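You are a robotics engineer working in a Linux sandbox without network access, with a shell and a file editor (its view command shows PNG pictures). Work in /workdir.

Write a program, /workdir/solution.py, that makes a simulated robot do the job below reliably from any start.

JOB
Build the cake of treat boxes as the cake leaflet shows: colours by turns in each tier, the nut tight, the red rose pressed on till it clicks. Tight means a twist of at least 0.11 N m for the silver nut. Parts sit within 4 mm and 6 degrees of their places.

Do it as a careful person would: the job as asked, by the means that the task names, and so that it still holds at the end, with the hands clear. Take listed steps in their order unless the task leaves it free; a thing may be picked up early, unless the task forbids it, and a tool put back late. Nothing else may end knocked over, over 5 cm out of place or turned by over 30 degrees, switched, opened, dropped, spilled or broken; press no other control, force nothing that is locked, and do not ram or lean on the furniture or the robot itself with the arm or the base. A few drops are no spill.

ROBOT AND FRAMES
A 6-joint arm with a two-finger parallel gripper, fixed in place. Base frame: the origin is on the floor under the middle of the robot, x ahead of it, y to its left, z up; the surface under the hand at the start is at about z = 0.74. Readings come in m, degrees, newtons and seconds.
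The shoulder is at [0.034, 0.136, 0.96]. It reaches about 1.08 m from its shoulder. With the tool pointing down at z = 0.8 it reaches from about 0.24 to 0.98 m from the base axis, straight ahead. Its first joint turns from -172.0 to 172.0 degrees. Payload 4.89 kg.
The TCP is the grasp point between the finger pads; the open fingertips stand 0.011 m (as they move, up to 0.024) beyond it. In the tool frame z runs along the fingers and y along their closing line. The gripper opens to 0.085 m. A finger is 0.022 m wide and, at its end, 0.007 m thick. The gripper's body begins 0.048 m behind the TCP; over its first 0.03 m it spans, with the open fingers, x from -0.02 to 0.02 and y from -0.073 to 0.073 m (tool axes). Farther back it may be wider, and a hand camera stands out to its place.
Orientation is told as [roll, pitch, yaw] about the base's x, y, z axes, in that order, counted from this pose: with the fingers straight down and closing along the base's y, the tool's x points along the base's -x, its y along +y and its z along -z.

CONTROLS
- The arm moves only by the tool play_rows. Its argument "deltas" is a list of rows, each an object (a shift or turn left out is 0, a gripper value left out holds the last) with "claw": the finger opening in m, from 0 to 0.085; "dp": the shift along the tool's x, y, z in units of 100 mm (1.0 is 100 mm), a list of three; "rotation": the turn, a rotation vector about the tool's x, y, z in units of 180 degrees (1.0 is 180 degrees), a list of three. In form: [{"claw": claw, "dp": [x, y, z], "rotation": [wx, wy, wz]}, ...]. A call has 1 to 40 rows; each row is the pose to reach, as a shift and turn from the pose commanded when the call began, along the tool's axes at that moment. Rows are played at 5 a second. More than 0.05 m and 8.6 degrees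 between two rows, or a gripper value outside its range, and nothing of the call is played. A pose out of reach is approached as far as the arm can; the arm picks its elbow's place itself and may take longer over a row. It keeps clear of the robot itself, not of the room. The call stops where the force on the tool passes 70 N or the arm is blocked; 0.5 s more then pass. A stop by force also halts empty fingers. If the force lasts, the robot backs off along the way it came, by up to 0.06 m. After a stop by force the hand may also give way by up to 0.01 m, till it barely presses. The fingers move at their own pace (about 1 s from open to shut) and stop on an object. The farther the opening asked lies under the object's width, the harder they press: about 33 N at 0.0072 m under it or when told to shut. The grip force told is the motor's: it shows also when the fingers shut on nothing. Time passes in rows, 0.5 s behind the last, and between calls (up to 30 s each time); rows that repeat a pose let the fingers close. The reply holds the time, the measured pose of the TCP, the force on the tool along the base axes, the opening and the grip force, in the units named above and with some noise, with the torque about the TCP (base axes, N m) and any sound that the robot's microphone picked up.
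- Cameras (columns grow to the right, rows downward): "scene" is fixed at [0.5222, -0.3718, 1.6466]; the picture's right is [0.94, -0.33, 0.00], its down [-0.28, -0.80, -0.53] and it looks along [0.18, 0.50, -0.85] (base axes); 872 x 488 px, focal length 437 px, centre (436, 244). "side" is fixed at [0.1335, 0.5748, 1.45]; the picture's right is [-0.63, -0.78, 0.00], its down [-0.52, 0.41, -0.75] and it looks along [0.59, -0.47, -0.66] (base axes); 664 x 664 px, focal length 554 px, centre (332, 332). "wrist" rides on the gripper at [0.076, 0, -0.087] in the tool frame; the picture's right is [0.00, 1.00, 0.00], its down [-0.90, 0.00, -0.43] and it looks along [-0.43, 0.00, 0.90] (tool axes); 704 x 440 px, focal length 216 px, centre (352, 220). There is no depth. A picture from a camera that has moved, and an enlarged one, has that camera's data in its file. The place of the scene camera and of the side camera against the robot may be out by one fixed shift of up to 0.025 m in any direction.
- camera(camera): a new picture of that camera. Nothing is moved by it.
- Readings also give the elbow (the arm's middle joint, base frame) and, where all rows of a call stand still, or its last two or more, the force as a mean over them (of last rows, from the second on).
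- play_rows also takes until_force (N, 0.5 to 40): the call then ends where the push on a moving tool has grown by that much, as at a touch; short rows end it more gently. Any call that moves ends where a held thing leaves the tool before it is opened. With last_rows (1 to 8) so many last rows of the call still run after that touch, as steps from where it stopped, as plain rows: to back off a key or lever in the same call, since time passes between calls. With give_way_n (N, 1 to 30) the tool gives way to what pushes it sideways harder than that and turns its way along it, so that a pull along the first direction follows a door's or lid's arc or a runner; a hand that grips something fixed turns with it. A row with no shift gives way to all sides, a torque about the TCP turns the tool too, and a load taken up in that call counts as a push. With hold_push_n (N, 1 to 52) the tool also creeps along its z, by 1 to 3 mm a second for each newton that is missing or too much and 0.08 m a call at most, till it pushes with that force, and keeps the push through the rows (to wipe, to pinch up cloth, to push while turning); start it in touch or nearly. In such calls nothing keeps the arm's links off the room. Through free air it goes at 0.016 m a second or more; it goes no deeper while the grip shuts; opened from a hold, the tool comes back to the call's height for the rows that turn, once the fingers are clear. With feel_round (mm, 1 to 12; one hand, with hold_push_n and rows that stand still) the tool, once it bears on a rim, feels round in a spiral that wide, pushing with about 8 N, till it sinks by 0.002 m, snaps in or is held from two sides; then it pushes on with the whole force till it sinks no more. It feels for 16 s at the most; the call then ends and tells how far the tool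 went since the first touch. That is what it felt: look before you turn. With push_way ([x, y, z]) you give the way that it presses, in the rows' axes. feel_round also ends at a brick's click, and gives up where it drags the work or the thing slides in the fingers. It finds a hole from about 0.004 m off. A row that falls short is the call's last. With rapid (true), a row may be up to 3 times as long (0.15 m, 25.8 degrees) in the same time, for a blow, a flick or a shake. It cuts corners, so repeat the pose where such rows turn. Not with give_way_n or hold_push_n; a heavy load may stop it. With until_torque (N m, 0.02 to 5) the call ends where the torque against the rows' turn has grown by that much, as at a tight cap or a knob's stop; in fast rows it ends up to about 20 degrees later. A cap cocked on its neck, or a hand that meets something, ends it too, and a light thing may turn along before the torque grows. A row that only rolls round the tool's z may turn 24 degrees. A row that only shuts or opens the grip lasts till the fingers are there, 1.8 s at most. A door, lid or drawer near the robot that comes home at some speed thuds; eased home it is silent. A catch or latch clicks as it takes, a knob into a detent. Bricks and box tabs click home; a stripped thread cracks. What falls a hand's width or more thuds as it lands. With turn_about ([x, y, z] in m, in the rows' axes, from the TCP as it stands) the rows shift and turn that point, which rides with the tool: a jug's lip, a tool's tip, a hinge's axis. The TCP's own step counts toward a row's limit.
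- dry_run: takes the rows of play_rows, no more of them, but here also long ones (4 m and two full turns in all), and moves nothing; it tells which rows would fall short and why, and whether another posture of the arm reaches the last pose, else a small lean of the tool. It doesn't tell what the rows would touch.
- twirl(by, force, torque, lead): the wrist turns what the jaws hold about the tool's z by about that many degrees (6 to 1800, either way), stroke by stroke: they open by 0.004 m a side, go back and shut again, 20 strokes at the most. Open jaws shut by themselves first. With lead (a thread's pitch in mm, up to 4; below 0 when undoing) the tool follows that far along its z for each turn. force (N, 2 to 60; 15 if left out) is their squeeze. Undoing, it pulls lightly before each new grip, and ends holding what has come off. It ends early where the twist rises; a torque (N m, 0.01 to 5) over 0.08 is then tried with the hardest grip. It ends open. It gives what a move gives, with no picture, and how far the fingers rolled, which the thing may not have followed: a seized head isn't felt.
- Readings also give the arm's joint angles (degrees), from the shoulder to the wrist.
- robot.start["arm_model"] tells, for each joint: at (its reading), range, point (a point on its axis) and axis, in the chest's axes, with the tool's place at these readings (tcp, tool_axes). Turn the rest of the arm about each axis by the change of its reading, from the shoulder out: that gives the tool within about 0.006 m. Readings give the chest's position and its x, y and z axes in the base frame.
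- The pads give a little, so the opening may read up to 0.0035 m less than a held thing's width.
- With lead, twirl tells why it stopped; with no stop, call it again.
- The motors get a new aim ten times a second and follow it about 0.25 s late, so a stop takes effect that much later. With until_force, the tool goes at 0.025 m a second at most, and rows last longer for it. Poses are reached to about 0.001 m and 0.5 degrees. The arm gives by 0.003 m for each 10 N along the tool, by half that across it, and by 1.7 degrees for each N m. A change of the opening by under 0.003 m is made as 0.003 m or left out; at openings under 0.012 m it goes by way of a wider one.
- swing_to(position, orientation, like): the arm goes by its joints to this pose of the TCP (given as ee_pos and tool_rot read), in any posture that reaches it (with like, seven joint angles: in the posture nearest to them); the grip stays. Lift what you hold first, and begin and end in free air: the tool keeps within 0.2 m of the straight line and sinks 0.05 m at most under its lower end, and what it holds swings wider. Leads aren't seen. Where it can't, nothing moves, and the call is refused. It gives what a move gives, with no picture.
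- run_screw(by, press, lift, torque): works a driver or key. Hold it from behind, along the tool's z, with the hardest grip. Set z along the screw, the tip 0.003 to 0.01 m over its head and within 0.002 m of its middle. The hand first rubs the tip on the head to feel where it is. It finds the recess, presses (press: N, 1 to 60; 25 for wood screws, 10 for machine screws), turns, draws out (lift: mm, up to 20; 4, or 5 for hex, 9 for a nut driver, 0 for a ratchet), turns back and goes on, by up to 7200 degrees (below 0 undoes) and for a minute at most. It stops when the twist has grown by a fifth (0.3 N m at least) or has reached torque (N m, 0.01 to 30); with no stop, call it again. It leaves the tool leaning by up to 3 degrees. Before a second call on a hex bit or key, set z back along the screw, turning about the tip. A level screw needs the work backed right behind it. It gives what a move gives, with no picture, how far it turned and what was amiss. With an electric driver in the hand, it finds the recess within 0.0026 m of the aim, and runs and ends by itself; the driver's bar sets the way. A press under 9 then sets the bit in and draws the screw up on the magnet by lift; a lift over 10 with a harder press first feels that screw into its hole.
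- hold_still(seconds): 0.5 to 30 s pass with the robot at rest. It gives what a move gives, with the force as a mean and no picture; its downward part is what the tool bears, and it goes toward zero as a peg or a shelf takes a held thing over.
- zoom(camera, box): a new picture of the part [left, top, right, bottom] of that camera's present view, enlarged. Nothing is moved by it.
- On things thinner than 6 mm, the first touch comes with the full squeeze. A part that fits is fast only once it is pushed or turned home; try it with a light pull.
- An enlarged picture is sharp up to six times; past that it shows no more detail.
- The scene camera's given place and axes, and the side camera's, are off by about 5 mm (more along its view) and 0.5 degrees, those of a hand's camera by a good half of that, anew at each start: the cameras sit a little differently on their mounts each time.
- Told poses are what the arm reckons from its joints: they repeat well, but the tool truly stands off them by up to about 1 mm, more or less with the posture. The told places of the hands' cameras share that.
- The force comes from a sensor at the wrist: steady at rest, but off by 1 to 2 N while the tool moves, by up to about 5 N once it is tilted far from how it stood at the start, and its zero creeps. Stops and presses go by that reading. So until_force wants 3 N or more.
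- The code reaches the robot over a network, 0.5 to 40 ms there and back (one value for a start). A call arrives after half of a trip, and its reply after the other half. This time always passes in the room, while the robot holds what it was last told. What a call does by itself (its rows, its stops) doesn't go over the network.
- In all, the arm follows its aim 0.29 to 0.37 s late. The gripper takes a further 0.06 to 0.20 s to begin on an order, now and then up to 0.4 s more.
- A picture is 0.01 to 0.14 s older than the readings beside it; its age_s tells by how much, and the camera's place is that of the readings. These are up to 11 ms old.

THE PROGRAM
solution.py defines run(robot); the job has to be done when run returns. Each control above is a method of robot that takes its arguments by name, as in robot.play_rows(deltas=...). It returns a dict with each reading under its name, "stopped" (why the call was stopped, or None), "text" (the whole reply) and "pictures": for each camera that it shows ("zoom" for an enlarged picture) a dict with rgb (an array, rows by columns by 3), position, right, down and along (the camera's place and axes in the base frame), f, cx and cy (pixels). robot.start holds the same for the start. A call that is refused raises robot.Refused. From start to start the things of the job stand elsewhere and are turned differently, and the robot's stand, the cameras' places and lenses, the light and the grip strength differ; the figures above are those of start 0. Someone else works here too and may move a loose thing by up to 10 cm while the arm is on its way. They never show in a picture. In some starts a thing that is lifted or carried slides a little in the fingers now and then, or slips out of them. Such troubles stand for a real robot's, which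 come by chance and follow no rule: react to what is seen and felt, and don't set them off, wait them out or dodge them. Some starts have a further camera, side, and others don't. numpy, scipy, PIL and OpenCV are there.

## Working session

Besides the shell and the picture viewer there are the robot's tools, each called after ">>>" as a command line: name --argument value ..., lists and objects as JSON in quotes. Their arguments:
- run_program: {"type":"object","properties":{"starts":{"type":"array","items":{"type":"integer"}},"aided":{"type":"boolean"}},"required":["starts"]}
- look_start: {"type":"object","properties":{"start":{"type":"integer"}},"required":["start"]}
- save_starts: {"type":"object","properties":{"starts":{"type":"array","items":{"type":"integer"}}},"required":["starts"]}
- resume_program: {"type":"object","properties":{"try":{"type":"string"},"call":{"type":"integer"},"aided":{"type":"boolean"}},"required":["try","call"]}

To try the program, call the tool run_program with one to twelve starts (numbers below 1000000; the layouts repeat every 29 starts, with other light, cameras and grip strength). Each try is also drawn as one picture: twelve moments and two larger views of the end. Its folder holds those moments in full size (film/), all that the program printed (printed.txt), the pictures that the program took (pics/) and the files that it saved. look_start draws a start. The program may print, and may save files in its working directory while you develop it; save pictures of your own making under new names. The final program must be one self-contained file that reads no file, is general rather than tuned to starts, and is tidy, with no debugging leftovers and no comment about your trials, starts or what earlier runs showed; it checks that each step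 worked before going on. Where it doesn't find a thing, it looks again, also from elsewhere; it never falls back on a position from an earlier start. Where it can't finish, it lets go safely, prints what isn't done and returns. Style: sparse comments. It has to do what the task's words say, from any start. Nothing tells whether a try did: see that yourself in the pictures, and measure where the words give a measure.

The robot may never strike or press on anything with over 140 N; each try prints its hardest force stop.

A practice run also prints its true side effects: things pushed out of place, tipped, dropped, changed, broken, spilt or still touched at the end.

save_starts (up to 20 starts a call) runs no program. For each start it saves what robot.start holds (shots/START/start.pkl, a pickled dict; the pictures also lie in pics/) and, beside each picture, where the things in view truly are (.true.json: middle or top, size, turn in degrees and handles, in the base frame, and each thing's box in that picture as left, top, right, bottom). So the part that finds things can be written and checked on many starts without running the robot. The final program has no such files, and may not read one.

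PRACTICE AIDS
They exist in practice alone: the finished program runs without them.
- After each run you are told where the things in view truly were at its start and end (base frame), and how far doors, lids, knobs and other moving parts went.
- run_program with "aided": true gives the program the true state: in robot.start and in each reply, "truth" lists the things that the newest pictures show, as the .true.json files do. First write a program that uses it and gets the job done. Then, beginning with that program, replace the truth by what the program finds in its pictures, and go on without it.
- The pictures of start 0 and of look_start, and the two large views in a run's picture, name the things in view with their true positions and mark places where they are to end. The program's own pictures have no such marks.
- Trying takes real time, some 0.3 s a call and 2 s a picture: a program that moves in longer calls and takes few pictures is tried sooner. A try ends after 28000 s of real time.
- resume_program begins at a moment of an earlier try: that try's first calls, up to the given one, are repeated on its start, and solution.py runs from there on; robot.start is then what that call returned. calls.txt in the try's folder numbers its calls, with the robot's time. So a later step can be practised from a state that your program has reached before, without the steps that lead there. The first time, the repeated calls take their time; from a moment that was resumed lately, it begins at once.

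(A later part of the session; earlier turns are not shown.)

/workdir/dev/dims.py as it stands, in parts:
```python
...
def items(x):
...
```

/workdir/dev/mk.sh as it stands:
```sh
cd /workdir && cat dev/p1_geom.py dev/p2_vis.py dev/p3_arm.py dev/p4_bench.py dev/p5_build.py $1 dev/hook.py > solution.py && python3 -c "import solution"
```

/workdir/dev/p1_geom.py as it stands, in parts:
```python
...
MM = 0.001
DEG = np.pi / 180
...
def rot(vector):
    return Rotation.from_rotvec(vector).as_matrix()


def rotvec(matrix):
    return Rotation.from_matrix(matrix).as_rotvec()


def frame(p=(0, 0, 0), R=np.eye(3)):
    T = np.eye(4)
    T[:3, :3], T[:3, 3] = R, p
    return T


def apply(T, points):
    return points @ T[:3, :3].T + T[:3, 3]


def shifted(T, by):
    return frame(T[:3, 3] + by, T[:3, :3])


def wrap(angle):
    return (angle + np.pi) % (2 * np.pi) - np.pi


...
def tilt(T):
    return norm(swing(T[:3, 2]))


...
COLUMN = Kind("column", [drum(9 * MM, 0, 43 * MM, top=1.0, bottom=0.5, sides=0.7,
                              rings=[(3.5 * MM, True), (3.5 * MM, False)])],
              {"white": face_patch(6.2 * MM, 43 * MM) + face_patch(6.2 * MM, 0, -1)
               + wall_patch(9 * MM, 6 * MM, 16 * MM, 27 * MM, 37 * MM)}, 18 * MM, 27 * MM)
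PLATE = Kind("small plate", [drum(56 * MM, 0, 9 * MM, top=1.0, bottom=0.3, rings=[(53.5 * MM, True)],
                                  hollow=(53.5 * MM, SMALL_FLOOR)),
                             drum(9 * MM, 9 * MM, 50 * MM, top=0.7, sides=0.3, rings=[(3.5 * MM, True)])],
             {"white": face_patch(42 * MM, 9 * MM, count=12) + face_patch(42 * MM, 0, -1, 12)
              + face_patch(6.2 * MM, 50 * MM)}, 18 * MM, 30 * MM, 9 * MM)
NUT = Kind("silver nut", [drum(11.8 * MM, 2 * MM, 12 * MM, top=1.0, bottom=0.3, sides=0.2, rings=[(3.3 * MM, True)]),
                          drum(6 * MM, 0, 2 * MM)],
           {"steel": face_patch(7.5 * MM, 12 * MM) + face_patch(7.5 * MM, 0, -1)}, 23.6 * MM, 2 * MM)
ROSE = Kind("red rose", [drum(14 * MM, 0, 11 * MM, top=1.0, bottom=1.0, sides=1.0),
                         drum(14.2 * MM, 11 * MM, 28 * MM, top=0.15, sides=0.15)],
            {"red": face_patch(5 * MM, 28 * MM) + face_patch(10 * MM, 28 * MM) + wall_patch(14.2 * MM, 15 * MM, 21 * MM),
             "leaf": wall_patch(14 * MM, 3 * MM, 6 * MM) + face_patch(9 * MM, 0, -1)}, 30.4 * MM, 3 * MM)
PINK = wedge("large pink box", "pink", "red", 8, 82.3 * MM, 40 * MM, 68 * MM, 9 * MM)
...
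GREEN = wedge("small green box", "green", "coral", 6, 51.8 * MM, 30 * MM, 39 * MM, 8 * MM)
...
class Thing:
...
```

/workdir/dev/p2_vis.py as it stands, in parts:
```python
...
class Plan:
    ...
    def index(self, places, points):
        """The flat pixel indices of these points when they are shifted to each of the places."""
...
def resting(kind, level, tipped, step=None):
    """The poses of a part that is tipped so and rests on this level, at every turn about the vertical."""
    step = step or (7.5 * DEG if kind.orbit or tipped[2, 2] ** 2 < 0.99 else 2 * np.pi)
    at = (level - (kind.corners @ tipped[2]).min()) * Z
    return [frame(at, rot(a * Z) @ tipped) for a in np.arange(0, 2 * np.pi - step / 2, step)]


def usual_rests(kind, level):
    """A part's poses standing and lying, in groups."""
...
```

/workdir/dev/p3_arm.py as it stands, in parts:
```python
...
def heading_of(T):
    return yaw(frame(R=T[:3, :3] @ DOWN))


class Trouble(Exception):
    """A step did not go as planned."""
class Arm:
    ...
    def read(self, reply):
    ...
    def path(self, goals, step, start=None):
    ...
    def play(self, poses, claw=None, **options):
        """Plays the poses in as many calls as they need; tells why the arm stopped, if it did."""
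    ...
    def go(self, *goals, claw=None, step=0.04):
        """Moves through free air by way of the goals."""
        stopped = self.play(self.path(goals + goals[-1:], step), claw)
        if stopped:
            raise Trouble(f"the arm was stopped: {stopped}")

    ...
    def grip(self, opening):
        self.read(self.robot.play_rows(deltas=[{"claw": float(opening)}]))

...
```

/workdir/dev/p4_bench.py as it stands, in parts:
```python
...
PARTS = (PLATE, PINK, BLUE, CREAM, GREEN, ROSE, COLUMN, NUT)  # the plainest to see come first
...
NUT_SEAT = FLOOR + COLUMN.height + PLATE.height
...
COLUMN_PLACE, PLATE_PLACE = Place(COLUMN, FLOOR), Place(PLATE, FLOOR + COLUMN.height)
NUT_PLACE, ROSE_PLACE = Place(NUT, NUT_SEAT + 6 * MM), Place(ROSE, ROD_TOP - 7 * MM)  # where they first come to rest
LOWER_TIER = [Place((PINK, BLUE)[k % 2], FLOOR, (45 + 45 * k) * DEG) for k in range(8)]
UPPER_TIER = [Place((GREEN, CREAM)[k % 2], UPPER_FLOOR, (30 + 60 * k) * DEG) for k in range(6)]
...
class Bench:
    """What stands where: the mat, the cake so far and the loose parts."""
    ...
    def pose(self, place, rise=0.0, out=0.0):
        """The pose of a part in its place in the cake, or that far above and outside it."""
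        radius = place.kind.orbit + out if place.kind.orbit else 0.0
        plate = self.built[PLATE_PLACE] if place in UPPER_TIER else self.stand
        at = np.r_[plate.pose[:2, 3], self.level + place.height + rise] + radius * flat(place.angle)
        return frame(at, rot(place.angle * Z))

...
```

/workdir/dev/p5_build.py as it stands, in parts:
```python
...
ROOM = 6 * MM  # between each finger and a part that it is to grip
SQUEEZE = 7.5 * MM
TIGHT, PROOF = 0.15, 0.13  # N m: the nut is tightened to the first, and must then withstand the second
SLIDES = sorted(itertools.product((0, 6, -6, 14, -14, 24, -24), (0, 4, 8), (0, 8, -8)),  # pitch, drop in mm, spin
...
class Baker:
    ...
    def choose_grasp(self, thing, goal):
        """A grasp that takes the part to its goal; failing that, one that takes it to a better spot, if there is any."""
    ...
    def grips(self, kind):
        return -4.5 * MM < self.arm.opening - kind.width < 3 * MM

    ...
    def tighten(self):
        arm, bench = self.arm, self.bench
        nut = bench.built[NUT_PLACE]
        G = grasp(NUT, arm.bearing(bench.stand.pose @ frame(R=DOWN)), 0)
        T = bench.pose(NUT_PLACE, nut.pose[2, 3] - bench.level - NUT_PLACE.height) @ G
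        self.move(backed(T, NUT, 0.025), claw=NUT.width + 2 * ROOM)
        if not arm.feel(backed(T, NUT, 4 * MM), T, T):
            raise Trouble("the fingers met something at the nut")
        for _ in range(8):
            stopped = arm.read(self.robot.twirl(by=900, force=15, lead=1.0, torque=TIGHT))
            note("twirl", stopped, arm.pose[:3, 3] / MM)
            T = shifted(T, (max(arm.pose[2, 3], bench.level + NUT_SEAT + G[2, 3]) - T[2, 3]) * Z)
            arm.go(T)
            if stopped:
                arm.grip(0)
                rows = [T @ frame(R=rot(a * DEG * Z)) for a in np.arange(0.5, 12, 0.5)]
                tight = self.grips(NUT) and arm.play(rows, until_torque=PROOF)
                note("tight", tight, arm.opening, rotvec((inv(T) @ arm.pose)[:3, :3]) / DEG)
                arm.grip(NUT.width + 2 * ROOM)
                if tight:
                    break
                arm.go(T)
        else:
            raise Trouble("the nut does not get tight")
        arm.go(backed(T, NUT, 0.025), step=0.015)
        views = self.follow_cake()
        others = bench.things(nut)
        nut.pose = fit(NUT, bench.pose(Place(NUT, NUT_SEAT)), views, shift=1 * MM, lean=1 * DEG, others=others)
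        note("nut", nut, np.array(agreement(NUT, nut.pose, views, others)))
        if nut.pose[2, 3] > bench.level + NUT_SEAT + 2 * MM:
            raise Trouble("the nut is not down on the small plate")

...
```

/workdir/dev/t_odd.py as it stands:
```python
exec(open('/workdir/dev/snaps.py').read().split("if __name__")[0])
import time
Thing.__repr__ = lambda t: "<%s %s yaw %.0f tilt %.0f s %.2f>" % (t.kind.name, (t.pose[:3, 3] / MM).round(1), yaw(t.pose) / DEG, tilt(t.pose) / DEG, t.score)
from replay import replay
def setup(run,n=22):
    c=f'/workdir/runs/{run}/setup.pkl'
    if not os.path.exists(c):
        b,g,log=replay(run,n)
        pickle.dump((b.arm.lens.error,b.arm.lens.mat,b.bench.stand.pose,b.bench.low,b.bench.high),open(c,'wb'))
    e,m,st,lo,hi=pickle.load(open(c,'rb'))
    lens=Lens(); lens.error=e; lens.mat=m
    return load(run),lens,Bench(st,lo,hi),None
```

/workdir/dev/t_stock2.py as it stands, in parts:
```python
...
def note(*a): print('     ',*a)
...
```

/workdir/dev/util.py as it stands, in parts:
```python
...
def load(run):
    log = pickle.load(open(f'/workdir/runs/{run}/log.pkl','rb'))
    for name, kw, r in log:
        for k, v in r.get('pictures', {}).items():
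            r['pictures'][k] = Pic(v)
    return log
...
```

```bash
cd /workdir && cat > dev/t_nutlog.py <<'E'
import pickle,sys,numpy as np
for run in sys.argv[1:]:
    log=pickle.load(open(f'/workdir/runs/{run}/log.pkl','rb'))
    idx=[i for i,(n,k,r) in enumerate(log) if n=='twirl']
    print('==',run)
    for i in range(idx[0],idx[-1]+5):
        n,k,r=log[i]
        kk={a:b for a,b in k.items() if a!='deltas'}
        t=r['text'].split('\n')
        print(i,n,kk,len(k.get('deltas',[])),r['clock'],r['ee_pos'],r['tool_rot'],r['contact_force'],r['moment'],r['width'],r['gripper_force'])
        if n=='twirl': print('      ',[x for x in t if 'roll' in x or 'stop' in x])
E
python3 dev/t_nutlog.py 017_start44 017_start42 017_start40 017_start37
```

```text
== 017_start44
360 twirl {'by': 900, 'force': 15, 'lead': 1.0, 'torque': 0.15} 0 734.5 [0.6971, -0.0195, 0.8982] [-0.5, -0.4, -14.0] [-0.3, 0.1, -0.2] [-0.05, -0.05, 0.02] 0.0352 0.1
       ['fingers rolled: 900.0']
361 play_rows {} 2 735.5 [0.6962, -0.0199, 0.8984] [-0.1, -0.1, -14.0] [-0.4, 0.2, 0.5] [-0.04, -0.05, 0.03] 0.0352 0.0
362 twirl {'by': 900, 'force': 15, 'lead': 1.0, 'torque': 0.15} 0 796.9 [0.6967, -0.0194, 0.8976] [0.5, -0.8, -14.3] [-0.6, 0.3, 0.5] [-0.05, -0.08, 0.01] 0.0352 0.0
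       ['fingers rolled: 900.0']
363 play_rows {} 2 797.9 [0.6969, -0.0194, 0.8967] [0.0, -0.1, -13.8] [-0.5, 0.3, 0.5] [-0.06, -0.08, 0.02] 0.0352 0.1
364 twirl {'by': 900, 'force': 15, 'lead': 1.0, 'torque': 0.15} 0 833.5 [0.6971, -0.0195, 0.8976] [0.3, -0.4, -26.9] [-0.1, 0.2, 0.7] [-0.04, -0.02, 0.02] 0.0352 0.0
       ['fingers rolled: 352.0', 'stopped: the twist at the wrist rose to the torque asked for']
365 play_rows {} 3 834.7 [0.697, -0.0195, 0.8976] [-0.1, 0.1, -14.0] [-0.4, 0.2, 0.2] [-0.03, -0.07, 0.03] 0.0352 0.1
366 play_rows {} 1 835.9 [0.6971, -0.0194, 0.8977] [-0.1, 0.1, -14.0] [-0.2, 0.8, 0.8] [-0.02, -0.07, 0.03] 0.0235 25.2
367 play_rows {'until_torque': 0.13} 23 843.5 [0.6967, -0.0194, 0.8977] [-0.1, -0.1, -25.4] [-0.8, 0.4, 0.4] [-0.06, -0.11, 0.08] 0.0232 25.0
368 play_rows {} 1 844.8 [0.6967, -0.0194, 0.8977] [-0.1, -0.1, -25.4] [-0.6, 0.3, 0.2] [-0.05, -0.1, 0.03] 0.0352 0.0
369 play_rows {} 3 846.0 [0.6962, -0.0187, 0.8978] [0.0, -0.2, -13.9] [-0.7, 0.2, 0.4] [-0.04, -0.12, 0.04] 0.0352 0.0
370 twirl {'by': 900, 'force': 15, 'lead': 1.0, 'torque': 0.15} 0 858.4 [0.6959, -0.0191, 0.8979] [0.1, 0.1, -28.2] [-0.4, 0.3, 0.4] [-0.05, -0.06, 0.03] 0.0365 0.1
       ['fingers rolled: 0.0', 'stopped: the twist at the wrist rose to the torque asked for']
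371 play_rows {} 3 859.6 [0.6967, -0.0189, 0.898] [0.1, 0.1, -14.1] [-0.9, 0.4, 0.7] [-0.07, -0.15, 0.03] 0.0365 0.0
372 play_rows {} 1 860.9 [0.6966, -0.0196, 0.898] [0.0, 0.1, -14.1] [-1.0, 0.0, 0.8] [-0.11, -0.15, 0.01] 0.0235 24.9
373 play_rows {'until_torque': 0.13} 23 862.1 [0.6966, -0.0196, 0.898] [0.0, 0.1, -14.6] [-0.4, 0.6, 0.8] [-0.11, -0.12, -0.09] 0.0235 24.5
374 play_rows {} 1 863.4 [0.6966, -0.0196, 0.898] [0.0, 0.1, -14.1] [-0.8, 0.2, 0.8] [-0.05, -0.12, 0.03] 0.036 0.0
== 017_start42
403 twirl {'by': 900, 'force': 15, 'lead': 1.0, 'torque': 0.15} 0 840.9 [0.7973, 0.03, 0.8971] [0.3, -0.6, -8.3] [-0.8, 1.1, 0.3] [-0.16, -0.09, -0.03] 0.0356 0.1
       ['fingers rolled: 900.0']
404 play_rows {} 2 842.0 [0.7966, 0.0306, 0.8975] [0.1, 0.0, -8.3] [0.1, 1.2, 0.7] [-0.17, 0.03, -0.02] 0.0356 0.0
405 twirl {'by': 900, 'force': 15, 'lead': 1.0, 'torque': 0.15} 0 905.8 [0.7968, 0.0306, 0.8964] [-0.6, 0.4, -7.9] [-1.0, 1.4, -0.5] [-0.21, -0.14, 0.01] 0.0356 0.1
       ['fingers rolled: 900.0']
406 play_rows {} 2 906.8 [0.7968, 0.0306, 0.8965] [-0.1, 0.2, -8.4] [0.0, 1.4, -0.3] [-0.17, 0.02, 0.0] 0.0356 0.0
407 twirl {'by': 900, 'force': 15, 'lead': 1.0, 'torque': 0.15} 0 943.0 [0.7972, 0.0297, 0.8959] [-0.5, -0.2, -24.7] [-0.2, 1.5, 0.6] [-0.21, 0.02, 0.01] 0.036 0.1
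       ['fingers rolled: 350.0', 'stopped: the twist at the wrist rose to the torque asked for']
408 play_rows {} 4 944.5 [0.797, 0.031, 0.896] [-0.3, 0.1, -8.4] [-0.7, 1.3, 0.1] [-0.2, -0.05, 0.0] 0.036 0.1
409 play_rows {} 1 946.2 [0.7967, 0.03, 0.8962] [-0.4, 0.1, -8.4] [-2.2, -1.2, 0.4] [-0.24, -0.16, 0.02] 0.0238 39.9
410 play_rows {'until_torque': 0.13} 23 947.2 [0.7966, 0.03, 0.8962] [-0.3, -0.2, -8.6] [-1.3, 0.7, 0.2] [-0.23, -0.21, -0.01] 0.0238 39.6
411 play_rows {} 1 948.2 [0.7966, 0.03, 0.8963] [-0.3, -0.2, -8.6] [-1.6, 1.6, 0.3] [-0.23, -0.18, 0.01] 0.0356 0.0
== 017_start40
419 twirl {'by': 900, 'force': 15, 'lead': 1.0, 'torque': 0.15} 0 881.1 [0.7976, 0.0794, 0.8988] [0.4, -0.4, -4.2] [0.3, 0.5, -1.2] [-0.09, 0.03, -0.03] 0.0353 0.0
       ['fingers rolled: 900.0']
420 play_rows {} 2 882.2 [0.7971, 0.0786, 0.8989] [-0.1, -0.2, -4.7] [0.6, 0.6, -0.8] [-0.11, 0.1, -0.01] 0.0353 0.1
421 twirl {'by': 900, 'force': 15, 'lead': 1.0, 'torque': 0.15} 0 946.3 [0.7967, 0.0791, 0.8975] [0.9, 0.0, -4.0] [0.5, 0.3, -1.1] [-0.05, 0.09, -0.02] 0.0353 0.1
       ['fingers rolled: 900.0']
422 play_rows {} 2 947.4 [0.7978, 0.079, 0.8975] [0.2, -0.2, -4.5] [0.2, 0.4, -1.2] [-0.07, 0.05, 0.02] 0.0353 0.0
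423 twirl {'by': 900, 'force': 15, 'lead': 1.0, 'torque': 0.15} 0 984.8 [0.7974, 0.0795, 0.8973] [0.3, 0.0, 32.6] [0.3, 0.5, -1.4] [-0.1, 0.04, -0.02] 0.0353 0.0
       ['fingers rolled: 375.0', 'stopped: the twist at the wrist rose to the torque asked for']
424 play_rows {} 6 986.7 [0.7971, 0.0786, 0.8978] [0.1, -0.1, -4.6] [0.3, 1.0, -1.6] [-0.16, 0.04, -0.01] 0.0353 0.1
425 play_rows {} 1 988.0 [0.797, 0.0796, 0.8977] [0.2, -0.1, -4.5] [0.7, 3.6, -1.5] [-0.06, 0.04, 0.0] 0.0236 42.4
426 play_rows {'until_torque': 0.13} 23 989.0 [0.7972, 0.0796, 0.8977] [0.1, 0.1, -4.7] [0.8, 2.5, -1.4] [-0.25, 0.03, -0.04] 0.0236 42.0
427 play_rows {} 1 990.1 [0.7972, 0.0796, 0.8978] [0.1, 0.1, -4.7] [0.1, 0.8, -1.3] [-0.13, 0.02, 0.0] 0.0353 0.1
== 017_start37
352 twirl {'by': 900, 'force': 15, 'lead': 1.0, 'torque': 0.15} 0 735.8 [0.7471, 0.0297, 0.8992] [0.2, -0.1, -8.3] [0.1, -0.1, 0.5] [0.02, 0.04, -0.02] 0.0351 0.0
       ['fingers rolled: 900.0']
353 play_rows {} 2 736.9 [0.7471, 0.0297, 0.8992] [0.2, -0.1, -8.8] [-0.4, -0.5, 0.2] [0.06, -0.04, -0.03] 0.0351 0.1
354 twirl {'by': 900, 'force': 15, 'lead': 1.0, 'torque': 0.15} 0 799.6 [0.7475, 0.0294, 0.8972] [0.4, -0.7, -8.8] [-1.3, 0.6, 0.3] [-0.08, -0.17, -0.03] 0.0351 0.1
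       ['fingers rolled: 900.0']
355 play_rows {} 2 800.7 [0.7467, 0.0294, 0.8972] [-0.1, -0.5, -8.8] [-0.1, 0.2, 0.4] [-0.02, 0.0, -0.03] 0.0351 0.1
356 twirl {'by': 900, 'force': 15, 'lead': 1.0, 'torque': 0.15} 0 837.5 [0.7474, 0.0298, 0.8962] [0.2, 0.0, -27.3] [0.0, 0.0, -0.1] [0.0, 0.01, -0.03] 0.0351 0.0
       ['fingers rolled: 351.0', 'stopped: the twist at the wrist rose to the torque asked for']
357 play_rows {} 4 839.0 [0.7474, 0.0299, 0.8962] [0.2, 0.0, -8.6] [-0.4, -0.2, 0.3] [0.04, -0.05, -0.02] 0.0351 0.1
358 play_rows {} 1 840.2 [0.7474, 0.0298, 0.8963] [0.2, 0.0, -8.6] [-0.3, -0.6, 0.8] [0.01, -0.01, -0.02] 0.0237 30.2
359 play_rows {'until_torque': 0.13} 23 841.3 [0.7471, 0.0298, 0.8963] [0.1, -0.5, -9.1] [0.0, 0.4, 0.6] [0.07, -0.05, -0.13] 0.0237 29.6
360 play_rows {} 1 842.3 [0.7471, 0.0298, 0.8963] [0.1, -0.5, -8.8] [-0.3, -0.1, 0.8] [0.03, -0.03, -0.03] 0.0356 0.1
```

```bash
cd /workdir && cat dev/res_nut.py | head -40; sed -n 400,412p runs/017_start42/calls.txt | cut -c1-200
```

```text
RESUME = {'start': {'arm_model': {'at': [10.77, 9.19, 0.0, 89.09, 98.4, 90.09, 10.63], 'range': [[-170.0, 170.0], [-95.0, 112.0], [0.0, 0.0], [2.0, 164.0], [-66.0, 273.0], [-170.0, 170.0], [-175.0, 175.0]], 'point': [[0.06, 0.0, 0.0], [0.0342, 0.1356, 0.0], [0.0342, 0.1356, 0.0], [0.1254, 0.0196, 0.4195], [0.5065, 0.092, 0.3631], [0.4827, 0.2168, 0.3631], [0.5812, 0.2353, 0.2633]], 'axis': [[0.0, 0.0, 1.0], [-0.1868, 0.9824, 0.0], [0.0, 0.0, 0.0], [-0.1868, 0.9824, 0.0], [0.1868, -0.9824, 0.0], [-0.9824, -0.1868, -0.002], [0.0023, -0.0012, -1.0]], 'slides': [False, False, False, False, False, False, False], 'tcp': [0.5815, 0.2352, 0.1212], 'tool_axes': [[-1.0, -0.0023, -0.0023], [-0.0023, 1.0, -0.0012], [0.0023, -0.0012, -1.0]]}, 'chest position': [-0.0, -0.0002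, 0.96], 'ee_pos': [0.5816, 0.2353, 1.0812], 'tool_rot': [-0.1, -0.1, 0.1], 'width': 0.0852, 'contact_force': [0.0, 0.0, 0.0]}, 'f': 215.8, 'shape': (440, 704, 3), 'error': [[0.9999954502431404, -0.002990914294886635, -0.0003923323837812745, -0.0009673153697085934], [0.002991125904079362, 0.9999953808323253, 0.0005398887283142221, -0.0010459931167593104], [0.0003907158106170702, -0.0005410597875079138, 0.9999997772977063, 0.0012077481419674185], [0.0, 0.0, 0.0, 1.0]], 'mat': [-0.11630237102508545, -0.1597682386636734], 'bias': [0.00039111987751816457, 0.0005635661241716744, -0.000552810511053492, 0.0008905519818423259, -0.0004886196137047534, 0.0009704741600486928], 'stand': [[1.0, 0.0, 0.0, 0.7482563454339396], [0.0, 1.0, 0.0, 0.13058293100311089], [0.0, 0.0, 1.0, 0.7499000902648552], [0.0, 0.0, 0.0, 1.0]], 'low': [0.5392563454339397, -0.266417068996889], 'high': [0.88725634543394, 0.5255829310031117], 'built': [('column', [[1.0, 0.0, 0.0, 0.7482563454339396], [0.0, 1.0, 0.0, 0.13058293100311089], [0.0, 0.0, 1.0, 0.7759000902648552], [0.0, 0.0, 0.0, 1.0]], 1.0), ('large pink box', [[0.7078243046557469, -0.706387153028243, -0.0013941934092524366, 0.7973002699971732], [0.7063859577942632, 0.7078256748301113, -0.0013010312752017225, 0.17970276989841552], [0.0019058776692382484, -6.39370890401926e-05, 0.9999981817695264, 0.77584863031677], [0.0, 0.0, 0.0, 1.0]], 1.0), ('large blue box', [[0.0046271986307127675, -0.9999891334226694, 0.0005675115951419279, 0.7482696510728511], [0.999989196365998, 0.004627448803111903, 0.00044030541661597267, 0.19952560078435333], [-0.0004429267628548056, 0.0005654680833335012, 0.9999997420308314, 0.7758405299972422], [0.0, 0.0, 0.0, 1.0]], 1.0), ('large pink box', [[-0.7044049416958515, -0.7097982707931751, -0.000304784321610965, 0.6993234993628347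], [0.7097979298149488, -0.7044049329345137, 0.0007676509210271346, 0.17874083024452694], [-0.0007595688759417114, 0.00032440182174936895, 0.9999996589092323, 0.7758408702128887], [0.0, 0.0, 0.0, 1.0]], 1.0), ('large blue box', [[-0.9999842874820962, -0.005519484576137803, -0.0009798361791571635, 0.6790789394113093], [0.005518881788702434, -0.9999845806111725, 0.0006168336078334236, 0.13078272917732497], [-0.0009832256742666099, 0.0006114163157792547, 0.9999993297184565, 0.7758300581032879], [0.0, 0.0, 0.0, 1.0]], 1.0), ('large pink box', [[-0.7167994173983018, 0.6972794117794606, -0.00013086613108691995, 0.6991430208621747], [-0.6972791891687921, -0.7167993173583824, -0.000686284684802067, 0.08200603231805818], [-0.0005723369347604746, -0.0004006782324615544, 0.9999997559436637, 0.775816921382317], [0.0, 0.0, 0.0, 1.0]], 1.0), ('large blue box', [[-0.006305615392848294, 0.9999799519446344, -0.0005787256033827083, 0.7477689456673691], [-0.9999801187337691, -0.006305593054517385, 4.041568416419568e-05, 0.06147807463005474], [3.6765665763160535e-05, 0.0005789689433450912, 0.99999983172161, 0.7758609087543474], [0.0, 0.0, 0.0, 1.0]], 1.0), ('large pink box', [[0.7102852307039125, 0.7039134851498885, -0.0008345466001689015, 0.797109189915081], [-0.7039132158876762, 0.7102857073549607, 0.0006312098964756692, 0.0819308064881888], [0.0010370836803109342, 0.00013910931419220475, 0.9999994525528696, 0.7758368287819891], [0.0, 0.0, 0.0, 1.0]], 1.0), ('large blue box', [[0.999999151447789, -0.0009677846186735978, -0.0008720645813565461, 0.8174182857050334], [0.0009672615324449283, 0.9999993521739406, -0.0006000473539147477, 0.13114084466558504], [0.0008726447330099793, 0.0005992033302198849, 0.9999994397231126, 0.7758443058025262], [0.0, 0.0, 0.0, 1.0]], 1.0), ('small plate', [[1.0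, 0.0, 0.0, 0.7482563454339396], [0.0, 1.0, 0.0, 0.13058293100311089], [0.0, 0.0, 1.0, 0.8189000902648551], [0.0, 0.0, 0.0, 1.0]], 1.0), ('small green box', [[0.86570780381281, -0.5005492562854853, -0.0006636638071158247, 0.7825750035633606], [0.5005491712591633, 0.8657080552025255, -0.000300514934556303, 0.15062691702770042], [0.0007249616307613833, -7.203824463883983e-05, 0.9999997346205274, 0.8218415117642704], [0.0, 0.0, 0.0, 1.0]], 1.0), ('small cream box', [[0.0009942069379373988, -0.9999991984025279, 0.0007840579481514594, 0.7485651484792443], [0.9999995006169218, 0.0009942862718036079, 0.00010080037981160683, 0.1697623525884744], [-0.00010157987706442269, 0.0007839573401692325, 0.9999996875461598, 0.8218338237691492], [0.0, 0.0, 0.0, 1.0]], 1.0), ('small green box', [[-0.8674699226706882, -0.4974895223413149, 0.00032927544736524486, 0.7128972881754039], [0.4974895982521119, -0.8674694337263037, 0.0009387126921128416, 0.15080807482180228], [-0.00018136334294904317, 0.0009781161364611406, 0.9999995051979582, 0.8218003156169837], [0.0, 0.0, 0.0, 1.0]], 1.0), ('small cream box', [[-0.8665730443924179, 0.49904991984919095, 0.0005798542687374835, 0.7133678820788336], [-0.4990496840898488, -0.866573225264075, 0.0005080012215857168, 0.11076206502427036], [0.0007560041527586257, 0.00015084407551301028, 0.999999702851849, 0.8218232746153433], [0.0, 0.0, 0.0, 1.0]], 1.0), ('small green box', [[-0.0018946011931440146, 0.9999978922324249, -0.0007912123776178467, 0.7480348464769897], [-0.999998059463736, -0.0018941731006158152, 0.0005414582413528914, 0.09040775278573482], [0.0005399584068822089, 0.0007922366896716403, 0.9999995404028675, 0.8218393294285815], [0.0, 0.0, 0.0, 1.0]], 1.0), ('small cream box', [[0.8649373773928564, 0.501879791610883, 8.922658953916647e-05, 0.7828434273065248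], [-0.501879774620581, 0.8649373768007405, -0.00016136867316744177, 0.11086352588644088], [-0.0001581630883586834, 9.479277631473211e-05, 0.9999999829993833, 0.8218826195476917], [0.0, 0.0, 0.0, 1.0]], 1.0)], 'loose': [], 'held': ('silver nut', [[-0.9998439020857544, -0.017559249080147717, 0.001960671740449675, 0.0005592702234088476], [-0.01756367917230418, 0.9998431798364666, -0.002265592292589739, -6.440722058198567e-05], [-0.001920582168207054, -0.002299675247769794, -0.9999955114188711, 0.02589061270069415], [0.0, 0.0, 0.0, 1.0]], 1.0)}

def restore(robot):
    S, now = RESUME, robot.start
    robot.start = dict(S["start"], pictures={"wrist": {"f": S["f"], "rgb": np.zeros(S["shape"], np.uint8)}})
    b = Baker(robot)
    b.arm.lens.error, b.arm.lens.mat, b.arm.biases = np.array(S["error"]), np.array(S["mat"], np.float32), [np.array(S["bias"])] * 9
    b.arm.read(now)
    b.bench = Bench(np.array(S["stand"]), np.array(S["low"]), np.array(S["high"]))
    T = lambda t: Thing({k.name: k for k in PARTS}[t[0]], np.array(t[1]), t[2])
    b.bench.built, b.bench.loose, b.held = [T(t) for t in S["built"]], [T(t) for t in S["loose"]], S["held"] and T(S["held"])
    return b
400 769.3 s zoom
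401 774.6 s play_rows
402 777.4 s play_rows
403 840.9 s twirl
404 842.0 s play_rows
405 905.8 s twirl
406 906.8 s play_rows
407 943.0 s twirl
408 944.5 s play_rows
409 946.2 s play_rows
410 947.2 s play_rows
411 948.2 s play_rows
412 949.7 s play_rows
```

```bash
cd /workdir && cp solution.py dev/sol_017.py && cat > solution.py <<'E'
import numpy as np
def show(tag, r):
    print(tag, r["clock"], r["ee_pos"], r["tool_rot"], r["contact_force"], r["moment"], r["width"], r["gripper_force"], r["stopped"], r.get("heard"))
def run(robot):
    r = robot.twirl(by=900, force=15, lead=1.0, torque=0.08); show("twirl", r); print([l for l in r["text"].split("\n") if "roll" in l])
    for stroke in range(4):
        show("grip", robot.play_rows(deltas=[{"claw": 0.0}]))
        show("still", robot.hold_still(seconds=1))
        show("push", robot.play_rows(deltas=[{"dp": [0, 0, 0.025]}] * 3))
        r = robot.play_rows(deltas=[{"rotation": [0, 0, a / 180]} for a in np.arange(1, 41, 1.0)], until_torque=0.15); show("turn", r)
        show("still", robot.hold_still(seconds=1))
        show("unpush", robot.play_rows(deltas=[{"dp": [0, 0, -0.025]}] * 2))
        show("open", robot.play_rows(deltas=[{"claw": 0.0356}]))
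E
```

```text
(no output)
```

>>> resume_program --try "017_start42" --call 406

```text
start 42: the program ran to its end; ended at 983 s after 29 calls; force stops 0; side effects: none; picture: runs/018_start42/film.png
truly, at the start (base frame, m): cake column middle [0.563, 0.319, 0.749], turned 88.0 degrees; small cake plate middle [0.897, -0.244, 0.775], turned 111.0 degrees; large blue wedge box middle [0.878, 0.193, 0.777], turned -173.0 degrees; large pink wedge box middle [0.774, 0.191, 0.777], turned 171.0 degrees; large blue wedge box middle [0.61, 0.19, 0.777], turned -48.0 degrees; large pink wedge box middle [0.904, 0.284, 0.777], turned -1.0 degrees; large blue wedge box middle [0.774, 0.285, 0.777], turned -170.0 degrees; large pink wedge box middle [0.663, 0.308, 0.777], turned 35.0 degrees; large blue wedge box middle [0.878, 0.375, 0.777], turned 171.0 degrees; large pink wedge box middle [0.774, 0.376, 0.777], turned -177.0 degrees; small green wedge box middle [0.74, -0.135, 0.772], turned -173.0 degrees; small cream wedge box middle [0.74, -0.224, 0.772], turned 171.0 degrees; small green wedge box middle [0.74, -0.311, 0.772], turned -177.0 degrees; small cream wedge box middle [0.669, -0.166, 0.772], turned 2.0 degrees; small green wedge box middle [0.571, -0.221, 0.769], turned -147.0 degrees; small cream wedge box middle [0.677, -0.326, 0.772], turned 176.0 degrees
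truly, at the end (base frame, m): cake column middle [0.797, 0.03, 0.797], turned 85.0 degrees; small cake plate middle [0.797, 0.03, 0.844], turned 130.0 degrees; large blue wedge box middle [0.797, 0.076, 0.803], turned 90.0 degrees; large pink wedge box middle [0.829, 0.063, 0.803], turned 45.0 degrees; large blue wedge box middle [0.751, 0.03, 0.803], turned 179.0 degrees; large pink wedge box middle [0.765, -0.003, 0.803], turned -135.0 degrees; large blue wedge box middle [0.796, -0.016, 0.803], turned -90.0 degrees; large pink wedge box middle [0.764, 0.063, 0.803], turned 135.0 degrees; large blue wedge box middle [0.843, 0.03, 0.803], turned 0.0 degrees; large pink wedge box middle [0.829, -0.003, 0.803], turned -45.0 degrees; small green wedge box middle [0.824, 0.045, 0.844], turned 29.0 degrees; small cream wedge box middle [0.77, 0.014, 0.844], turned -150.0 degrees; small green wedge box middle [0.769, 0.046, 0.844], turned 150.0 degrees; small cream wedge box middle [0.796, 0.061, 0.844], turned 90.0 degrees; small green wedge box middle [0.797, -0.002, 0.844], turned -90.0 degrees; small cream wedge box middle [0.823, 0.014, 0.844], turned -31.0 degrees
ne
push 959.4 [0.7971, 0.0303, 0.8959] [-0.5, -0.2, -18.9] [-1.2, 1.2, 0.6] [-0.15, -0.17, 0.01] 0.0238 40.0 None None
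turn 960.5 [0.7971, 0.0303, 0.8958] [-0.4, -0.2, -20.4] [-1.3, 1.1, 0.2] [-0.15, -0.17, -0.14] 0.0238 39.8 stopped in row 3: the torque grew by the amount asked; the commanded pose is now the measured one None
still 962.0 [0.7971, 0.0303, 0.8958] [-0.5, -0.2, -20.1] [-1.4, 1.6, 0.3] [-0.22, -0.18, -0.03] 0.0238 40.0 None None
unpush 963.1 [0.7971, 0.0303, 0.8959] [-0.4, -0.2, -20.1] [-1.3, 1.0, -4.8] [-0.14, -0.22, -0.02] 0.0238 40.0 None None
open 964.8 [0.7971, 0.0303, 0.8959] [-0.4, -0.2, -20.1] [-1.6, 1.5, 0.3] [-0.22, -0.21, -0.01] 0.0356 0.0 None None
grip 966.3 [0.7971, 0.0303, 0.8959] [-0.4, -0.2, -20.1] [-1.6, 1.5, 0.3] [-0.19, -0.2, -0.01] 0.0238 40.1 None None
still 967.8 [0.7971, 0.0303, 0.8959] [-0.4, -0.2, -20.1] [-1.5, 1.4, -0.2] [-0.18, -0.21, 0.0] 0.0238 40.0 None None
push 969.0 [0.7971, 0.0303, 0.8959] [-0.4, -0.2, -20.1] [-1.5, 1.6, 0.2] [-0.2, -0.21, 0.0] 0.0238 40.0 None None
turn 970.1 [0.7971, 0.0303, 0.8959] [-0.4, -0.2, -21.1] [-0.5, 3.0, 0.0] [-0.32, -0.13, -0.15] 0.0238 39.7 stopped in row 3: the torque grew by the amount asked; the commanded pose is now the measured one None
still 971.6 [0.7971, 0.0303, 0.8959] [-0.5, -0.2, -20.8] [-1.5, 2.0, -0.2] [-0.28, -0.2, -0.04] 0.0238 39.8 None None
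unpush 972.7 [0.7971, 0.0303, 0.8959] [-0.5, -0.2, -20.8] [-1.3, 1.7, -5.5] [-0.27, -0.21, -0.04] 0.0238 39.9 None None
open 974.2 [0.7971, 0.0303, 0.896] [-0.5, -0.2, -20.8] [-1.5, 2.0, 0.0] [-0.28, -0.21, -0.01] 0.0356 0.1 None None
grip 975.4 [0.7971, 0.0303, 0.896] [-0.4, -0.3, -20.8] [-1.6, 1.8, -0.2] [-0.23, -0.21, -0.01] 0.0238 39.3 None None
still 976.9 [0.7971, 0.0303, 0.896] [-0.4, -0.2, -20.8] [-1.5, 1.7, -0.2] [-0.22, -0.2, 0.0] 0.0238 40.8 None None
push 978.2 [0.7971, 0.0303, 0.896] [-0.4, -0.2, -20.8] [-1.5, 1.8, 0.2] [-0.21, -0.21, 0.0] 0.0238 40.3 None None
turn 979.3 [0.7971, 0.0303, 0.896] [-0.4, -0.2, -21.7] [-1.9, 2.0, 0.1] [-0.25, -0.28, -0.14] 0.0238 39.9 stopped in row 3: the torque grew by the amount asked; the commanded pose is now the measured one None
still 980.8 [0.7971, 0.0303, 0.896] [-0.4, -0.2, -21.4] [-2.2, 1.8, -0.2] [-0.23, -0.3, -0.03] 0.0238 40.0 None None
unpush 981.9 [0.7971, 0.0303, 0.896] [-0.4, -0.2, -21.4] [-1.7, 1.8, -5.3] [-0.26, -0.28, -0.02] 0.0238 40.0 None None
open 983.4 [0.7971, 0.0302, 0.8961] [-0.4, -0.2, -21.4] [-2.0, 1.9, 0.0] [-0.27, -0.28, -0.01] 0.0356 0.0 None None
```

```bash
cd /workdir && head -12 runs/018_start42/printed.txt | cut -c1-260
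```

```text
twirl 943.0 [0.7971, 0.0304, 0.8957] [-0.6, -0.2, -12.0] [-0.4, 2.2, -0.1] [-0.31, -0.02, -0.01] 0.0356 0.0 the twist at the wrist rose to the torque asked for None
['fingers rolled: 350.0']
grip 944.6 [0.7971, 0.0304, 0.8958] [-0.5, -0.2, -12.0] [-0.2, 2.4, -0.3] [-0.31, 0.01, -0.01] 0.0238 39.8 None None
still 946.1 [0.7971, 0.0304, 0.8958] [-0.5, -0.2, -12.0] [-0.2, 2.6, -0.3] [-0.33, 0.01, -0.01] 0.0238 39.8 None None
push 947.4 [0.7971, 0.0304, 0.8958] [-0.5, -0.2, -12.0] [-0.9, 2.4, 3.3] [-0.3, 0.06, 0.0] 0.0238 39.6 None None
turn 950.9 [0.7971, 0.0303, 0.8958] [-0.5, -0.2, -19.1] [-1.2, 1.7, 1.2] [-0.19, -0.18, -0.12] 0.0238 39.6 stopped in row 8: the torque grew by the amount asked; the commanded pose is now the measured one None
still 952.4 [0.7971, 0.0303, 0.8958] [-0.5, -0.2, -18.9] [-1.3, 1.3, 0.5] [-0.16, -0.19, -0.03] 0.0238 39.6 None None
unpush 953.4 [0.7971, 0.0303, 0.8958] [-0.5, -0.2, -18.9] [-1.1, 1.1, -4.6] [-0.15, -0.2, -0.02] 0.0238 39.8 None None
open 955.1 [0.7971, 0.0303, 0.8958] [-0.5, -0.2, -18.9] [-1.2, 1.4, 0.2] [-0.18, -0.16, 0.0] 0.0356 0.1 None None
grip 956.6 [0.7971, 0.0303, 0.8959] [-0.5, -0.2, -18.9] [-1.3, 1.4, 0.1] [-0.17, -0.19, 0.01] 0.0238 40.0 None None
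still 958.1 [0.7971, 0.0303, 0.8959] [-0.5, -0.2, -18.9] [-1.0, 1.3, 0.0] [-0.15, -0.14, 0.01] 0.0238 39.2 None None
push 959.4 [0.7971, 0.0303, 0.8959] [-0.5, -0.2, -18.9] [-1.2, 1.2, 0.6] [-0.15, -0.17, 0.01] 0.0238 40.0 None None
```

```bash
cd /workdir && python3 - <<'E'
import re
p='dev/p5_build.py'; s=open(p).read()
old=s[s.index("        for _ in range(8):\n            stopped = arm.read(self.robot.twirl"):s.index("        else:\n            raise Trouble(\"the nut does not get tight\")")]
new='''        snug = False
        for _ in range(12):
            if not snug:
                snug = arm.read(self.robot.twirl(by=900, force=15, lead=1.0, torque=SNUG))
                note("twirl", snug, arm.pose[:3, 3] / MM)
                T = shifted(T, (max(arm.pose[2, 3], bench.level + NUT_SEAT + G[2, 3]) - T[2, 3]) * Z)
            arm.go(T)
            if snug:
                arm.grip(0)
                stroke = [T @ frame(R=rot(a * DEG * Z)) for a in np.linspace(0.5, 20, 40)]
                snug = self.grips(NUT) and arm.play(stroke, until_torque=TIGHT)
                turned = abs(wrap(heading_of(arm.pose) - heading_of(T)))
                note("stroke", bool(snug), arm.opening, turned / DEG)
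                arm.grip(NUT.width + 2 * ROOM)
                if snug and turned < 3 * DEG:
                    break
'''
s=s.replace(old,new)
s=s.replace("TIGHT, PROOF = 0.15, 0.13  # N m: the nut is tightened to the first, and must then withstand the second","SNUG, TIGHT = 0.08, 0.14  # N m: the nut is spun down to the first, then turned slowly till it withstands the second")
open(p,'w').write(s)
E
sh dev/mk.sh; cat dev/t_stock.py | head -40
```

```text
exec(open('/workdir/dev/t_odd.py').read())
import re
PL={(p.kind.name,round(p.angle/DEG)):p for p in [COLUMN_PLACE,PLATE_PLACE,NUT_PLACE]+LOWER_TIER+UPPER_TIER}
def case(run,n):
    c=f'/workdir/runs/{run}/setup.pkl'
    log,lens,bench,_=setup(run)
    for l in open(f'/workdir/runs/{run}/out.txt'):
        m=re.match(r'\[(\d+) .*check (\d+) <([a-z ]+) \[.* s (-?[\d.]+)> misfit ([\d.]+)',l)
        if m and int(m[1])<=n and m[3]!='red rose':
            p=PL[m[3],int(m[2])]
            if float(m[4])>0.45 and float(m[5])<2.8: bench.built[p]=Thing(p.kind,bench.pose(p))
            else: bench.built.pop(p,None)
    idx=[i for i in range(n,0,-1) if log[i][0]=='zoom'][:8][::-1]
    V=[viewat(log,i,lens)[0] for i in idx]
    return log,bench,V[:2],V[2:],idx
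if __name__=='__main__':
  for a in sys.argv[1:]:
    run,n=a.split(':'); log,bench,close,views,idx=case('016_start'+run,int(n))
    t=time.time(); bench.take_stock(views+close,dropped=True)
    print(a,'%.0fs'%(time.time()-t),'missing',[(k.name,bench.missing(k)) for k in PARTS if bench.missing(k)],[t for t in bench.loose if t.score<0.75 or tilt(t.pose)>0.1 or t.pose[2,3]>0.76],'\n    doubt',bench.doubtful[:4])
```

```bash
cd /workdir && export OMP_NUM_THREADS=1 OPENBLAS_NUM_THREADS=1 && cat > dev/t_grasps.py <<'E'
import sys,pickle,time; sys.path.insert(0,'/workdir')
from solution import *
import solution
solution.note=lambda *a:None
log=pickle.load(open('/workdir/runs/017_start37/log.pkl','rb'))
class R_:
    start=log[0][2]
b=Baker(R_())
b.bench=bench=Bench(frame([0.747,0.03,0.75]),np.array([0.539,-0.366]),np.array([0.887,0.425]))
xy=np.array(eval(sys.argv[1]))
for kind in (PINK,GREEN,COLUMN,ROSE,NUT,PLATE):
    place=[p for p in [COLUMN_PLACE,PLATE_PLACE,NUT_PLACE,ROSE_PLACE]+LOWER_TIER+UPPER_TIER if p.kind is kind][0]
    groups=usual_rests(kind,0.75)+[resting(kind,0.75,rot(np.pi*X))]
    for gi,g in enumerate(groups):
        out=[]
        for pose in g[::4]:
            th=Thing(kind,shifted(pose,np.r_[xy,0]-apply(pose,kind.middle)*[1,1,0])); bench.loose=[th]
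            G,d=b.choose_grasp(th,bench.pose(place,out=4*MM))
            out.append('  - ' if G is None else '%s%2.0f/%2.0f'%('D' if d else ' ',np.arccos(-G[2,2])/DEG,np.arccos(-(th.pose@G)[2,2])/DEG))
        print(kind.name,gi,'tilt %.0f'%(tilt(g[0])/DEG),' '.join(out),flush=True)
E
python3 -u dev/t_grasps.py "[0.7,0.25]"
```

```text
large pink box 0 tilt 0 D 0/ 0 Dnan/nan D 0/ 0 D 0/ 0 D 0/ 0 D 0/ 0 D 0/ 0 D 0/ 0 D 0/ 0 D 0/ 0 D 0/ 0 D 0/ 0
large pink box 1 tilt 90  60/31  60/31  45/49  60/31  60/47  60/31  45/45  45/45  45/45  45/45  45/45  45/45
large pink box 2 tilt 90  45/45  45/45  45/45  45/45  45/45  60/31  60/31  45/45  60/37  60/37  60/31  45/45
large pink box 3 tilt 90  75/33  60/33  45/45  60/30  45/45  45/45  45/45  45/45  45/45  60/30  60/30  45/45
large pink box 4 tilt 180   -    -    -    -    -    -    -    -    -    -    -    - /workdir/dev/t_grasps.py:19: RuntimeWarning: invalid value encountered in arccos
  out.append('  - ' if G is None else '%s%2.0f/%2.0f'%('D' if d else ' ',np.arccos(-G[2,2])/DEG,np.arccos(-(th.pose@G)[2,2])/DEG))
Traceback (most recent call last):
  File "/workdir/dev/t_grasps.py", line 18, in <module>
    G,d=b.choose_grasp(th,bench.pose(place,out=4*MM))
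                          ~~~~~~~~~~^^^^^^^^^^^^^^^^
  File "/workdir/solution.py", line 815, in pose
    plate = self.built[PLATE_PLACE] if place in UPPER_TIER else self.stand
            ~~~~~~~~~~^^^^^^^^^^^^^
KeyError: Place(kind=<solution.Kind object at 0x7fefd0b2da70>, height=np.float64(0.069), angle=0.0)
```

```bash
cd /workdir && cat > dev/stress2.py <<'E'


# ---- development only: lets parts fall on purpose early in the carry
_move, _fetch, _init = Baker.move, Baker.fetch, Baker.__init__
def _i(s, robot):
    _init(s, robot)
    s.rng = np.random.default_rng(int(robot.start["pictures"]["wrist"]["rgb"].sum()) % 100000)
    s.plan = {k: 1 for k in s.rng.choice(len(PARTS), 4, replace=False)}
    s.skip = {k: int(s.rng.integers(PARTS[k].count)) for k in s.plan}
    s.armed = False
def _f(s, kind, goal):
    _fetch(s, kind, goal)
    k = PARTS.index(kind)
    if s.plan.get(k):
        s.skip[k] -= 1
        if s.skip[k] < 0:
            s.plan[k], s.armed = 0, True
def _m(s, goal, claw=None):
    if not s.armed:
        return _move(s, goal, claw)
    s.armed, arm = False, s.arm
    def go(*goals, claw=None):
        poses = arm.path(goals, 0.04)
        n = int(s.rng.integers(1, 4))
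        poses = poses[:n + 2]
        rows = [{"dp": (r[:3, 3] * 10).tolist(), "rotation": (rotvec(r[:3, :3]) / np.pi).tolist()} for r in inv(arm.pose) @ np.array(poses)]
        rows[min(n, len(rows) - 1)]["claw"] = s.held.kind.width + 0.004
        arm.read(s.robot.play_rows(deltas=rows))
        note("DROP", n, Thing(s.held.kind, arm.pose @ s.held.pose), "stand", s.bench.stand.pose[:3, 3] / MM)
        arm.grip(s.held.kind.width - SQUEEZE)
        raise Trouble("dropped on purpose")
    arm.go = go
    try:
        _move(s, goal, claw)
    finally:
        del arm.go
Baker.__init__, Baker.fetch, Baker.move = _i, _f, _m
E
sh dev/mk.sh dev/stress2.py
```

```text
(no output)
```

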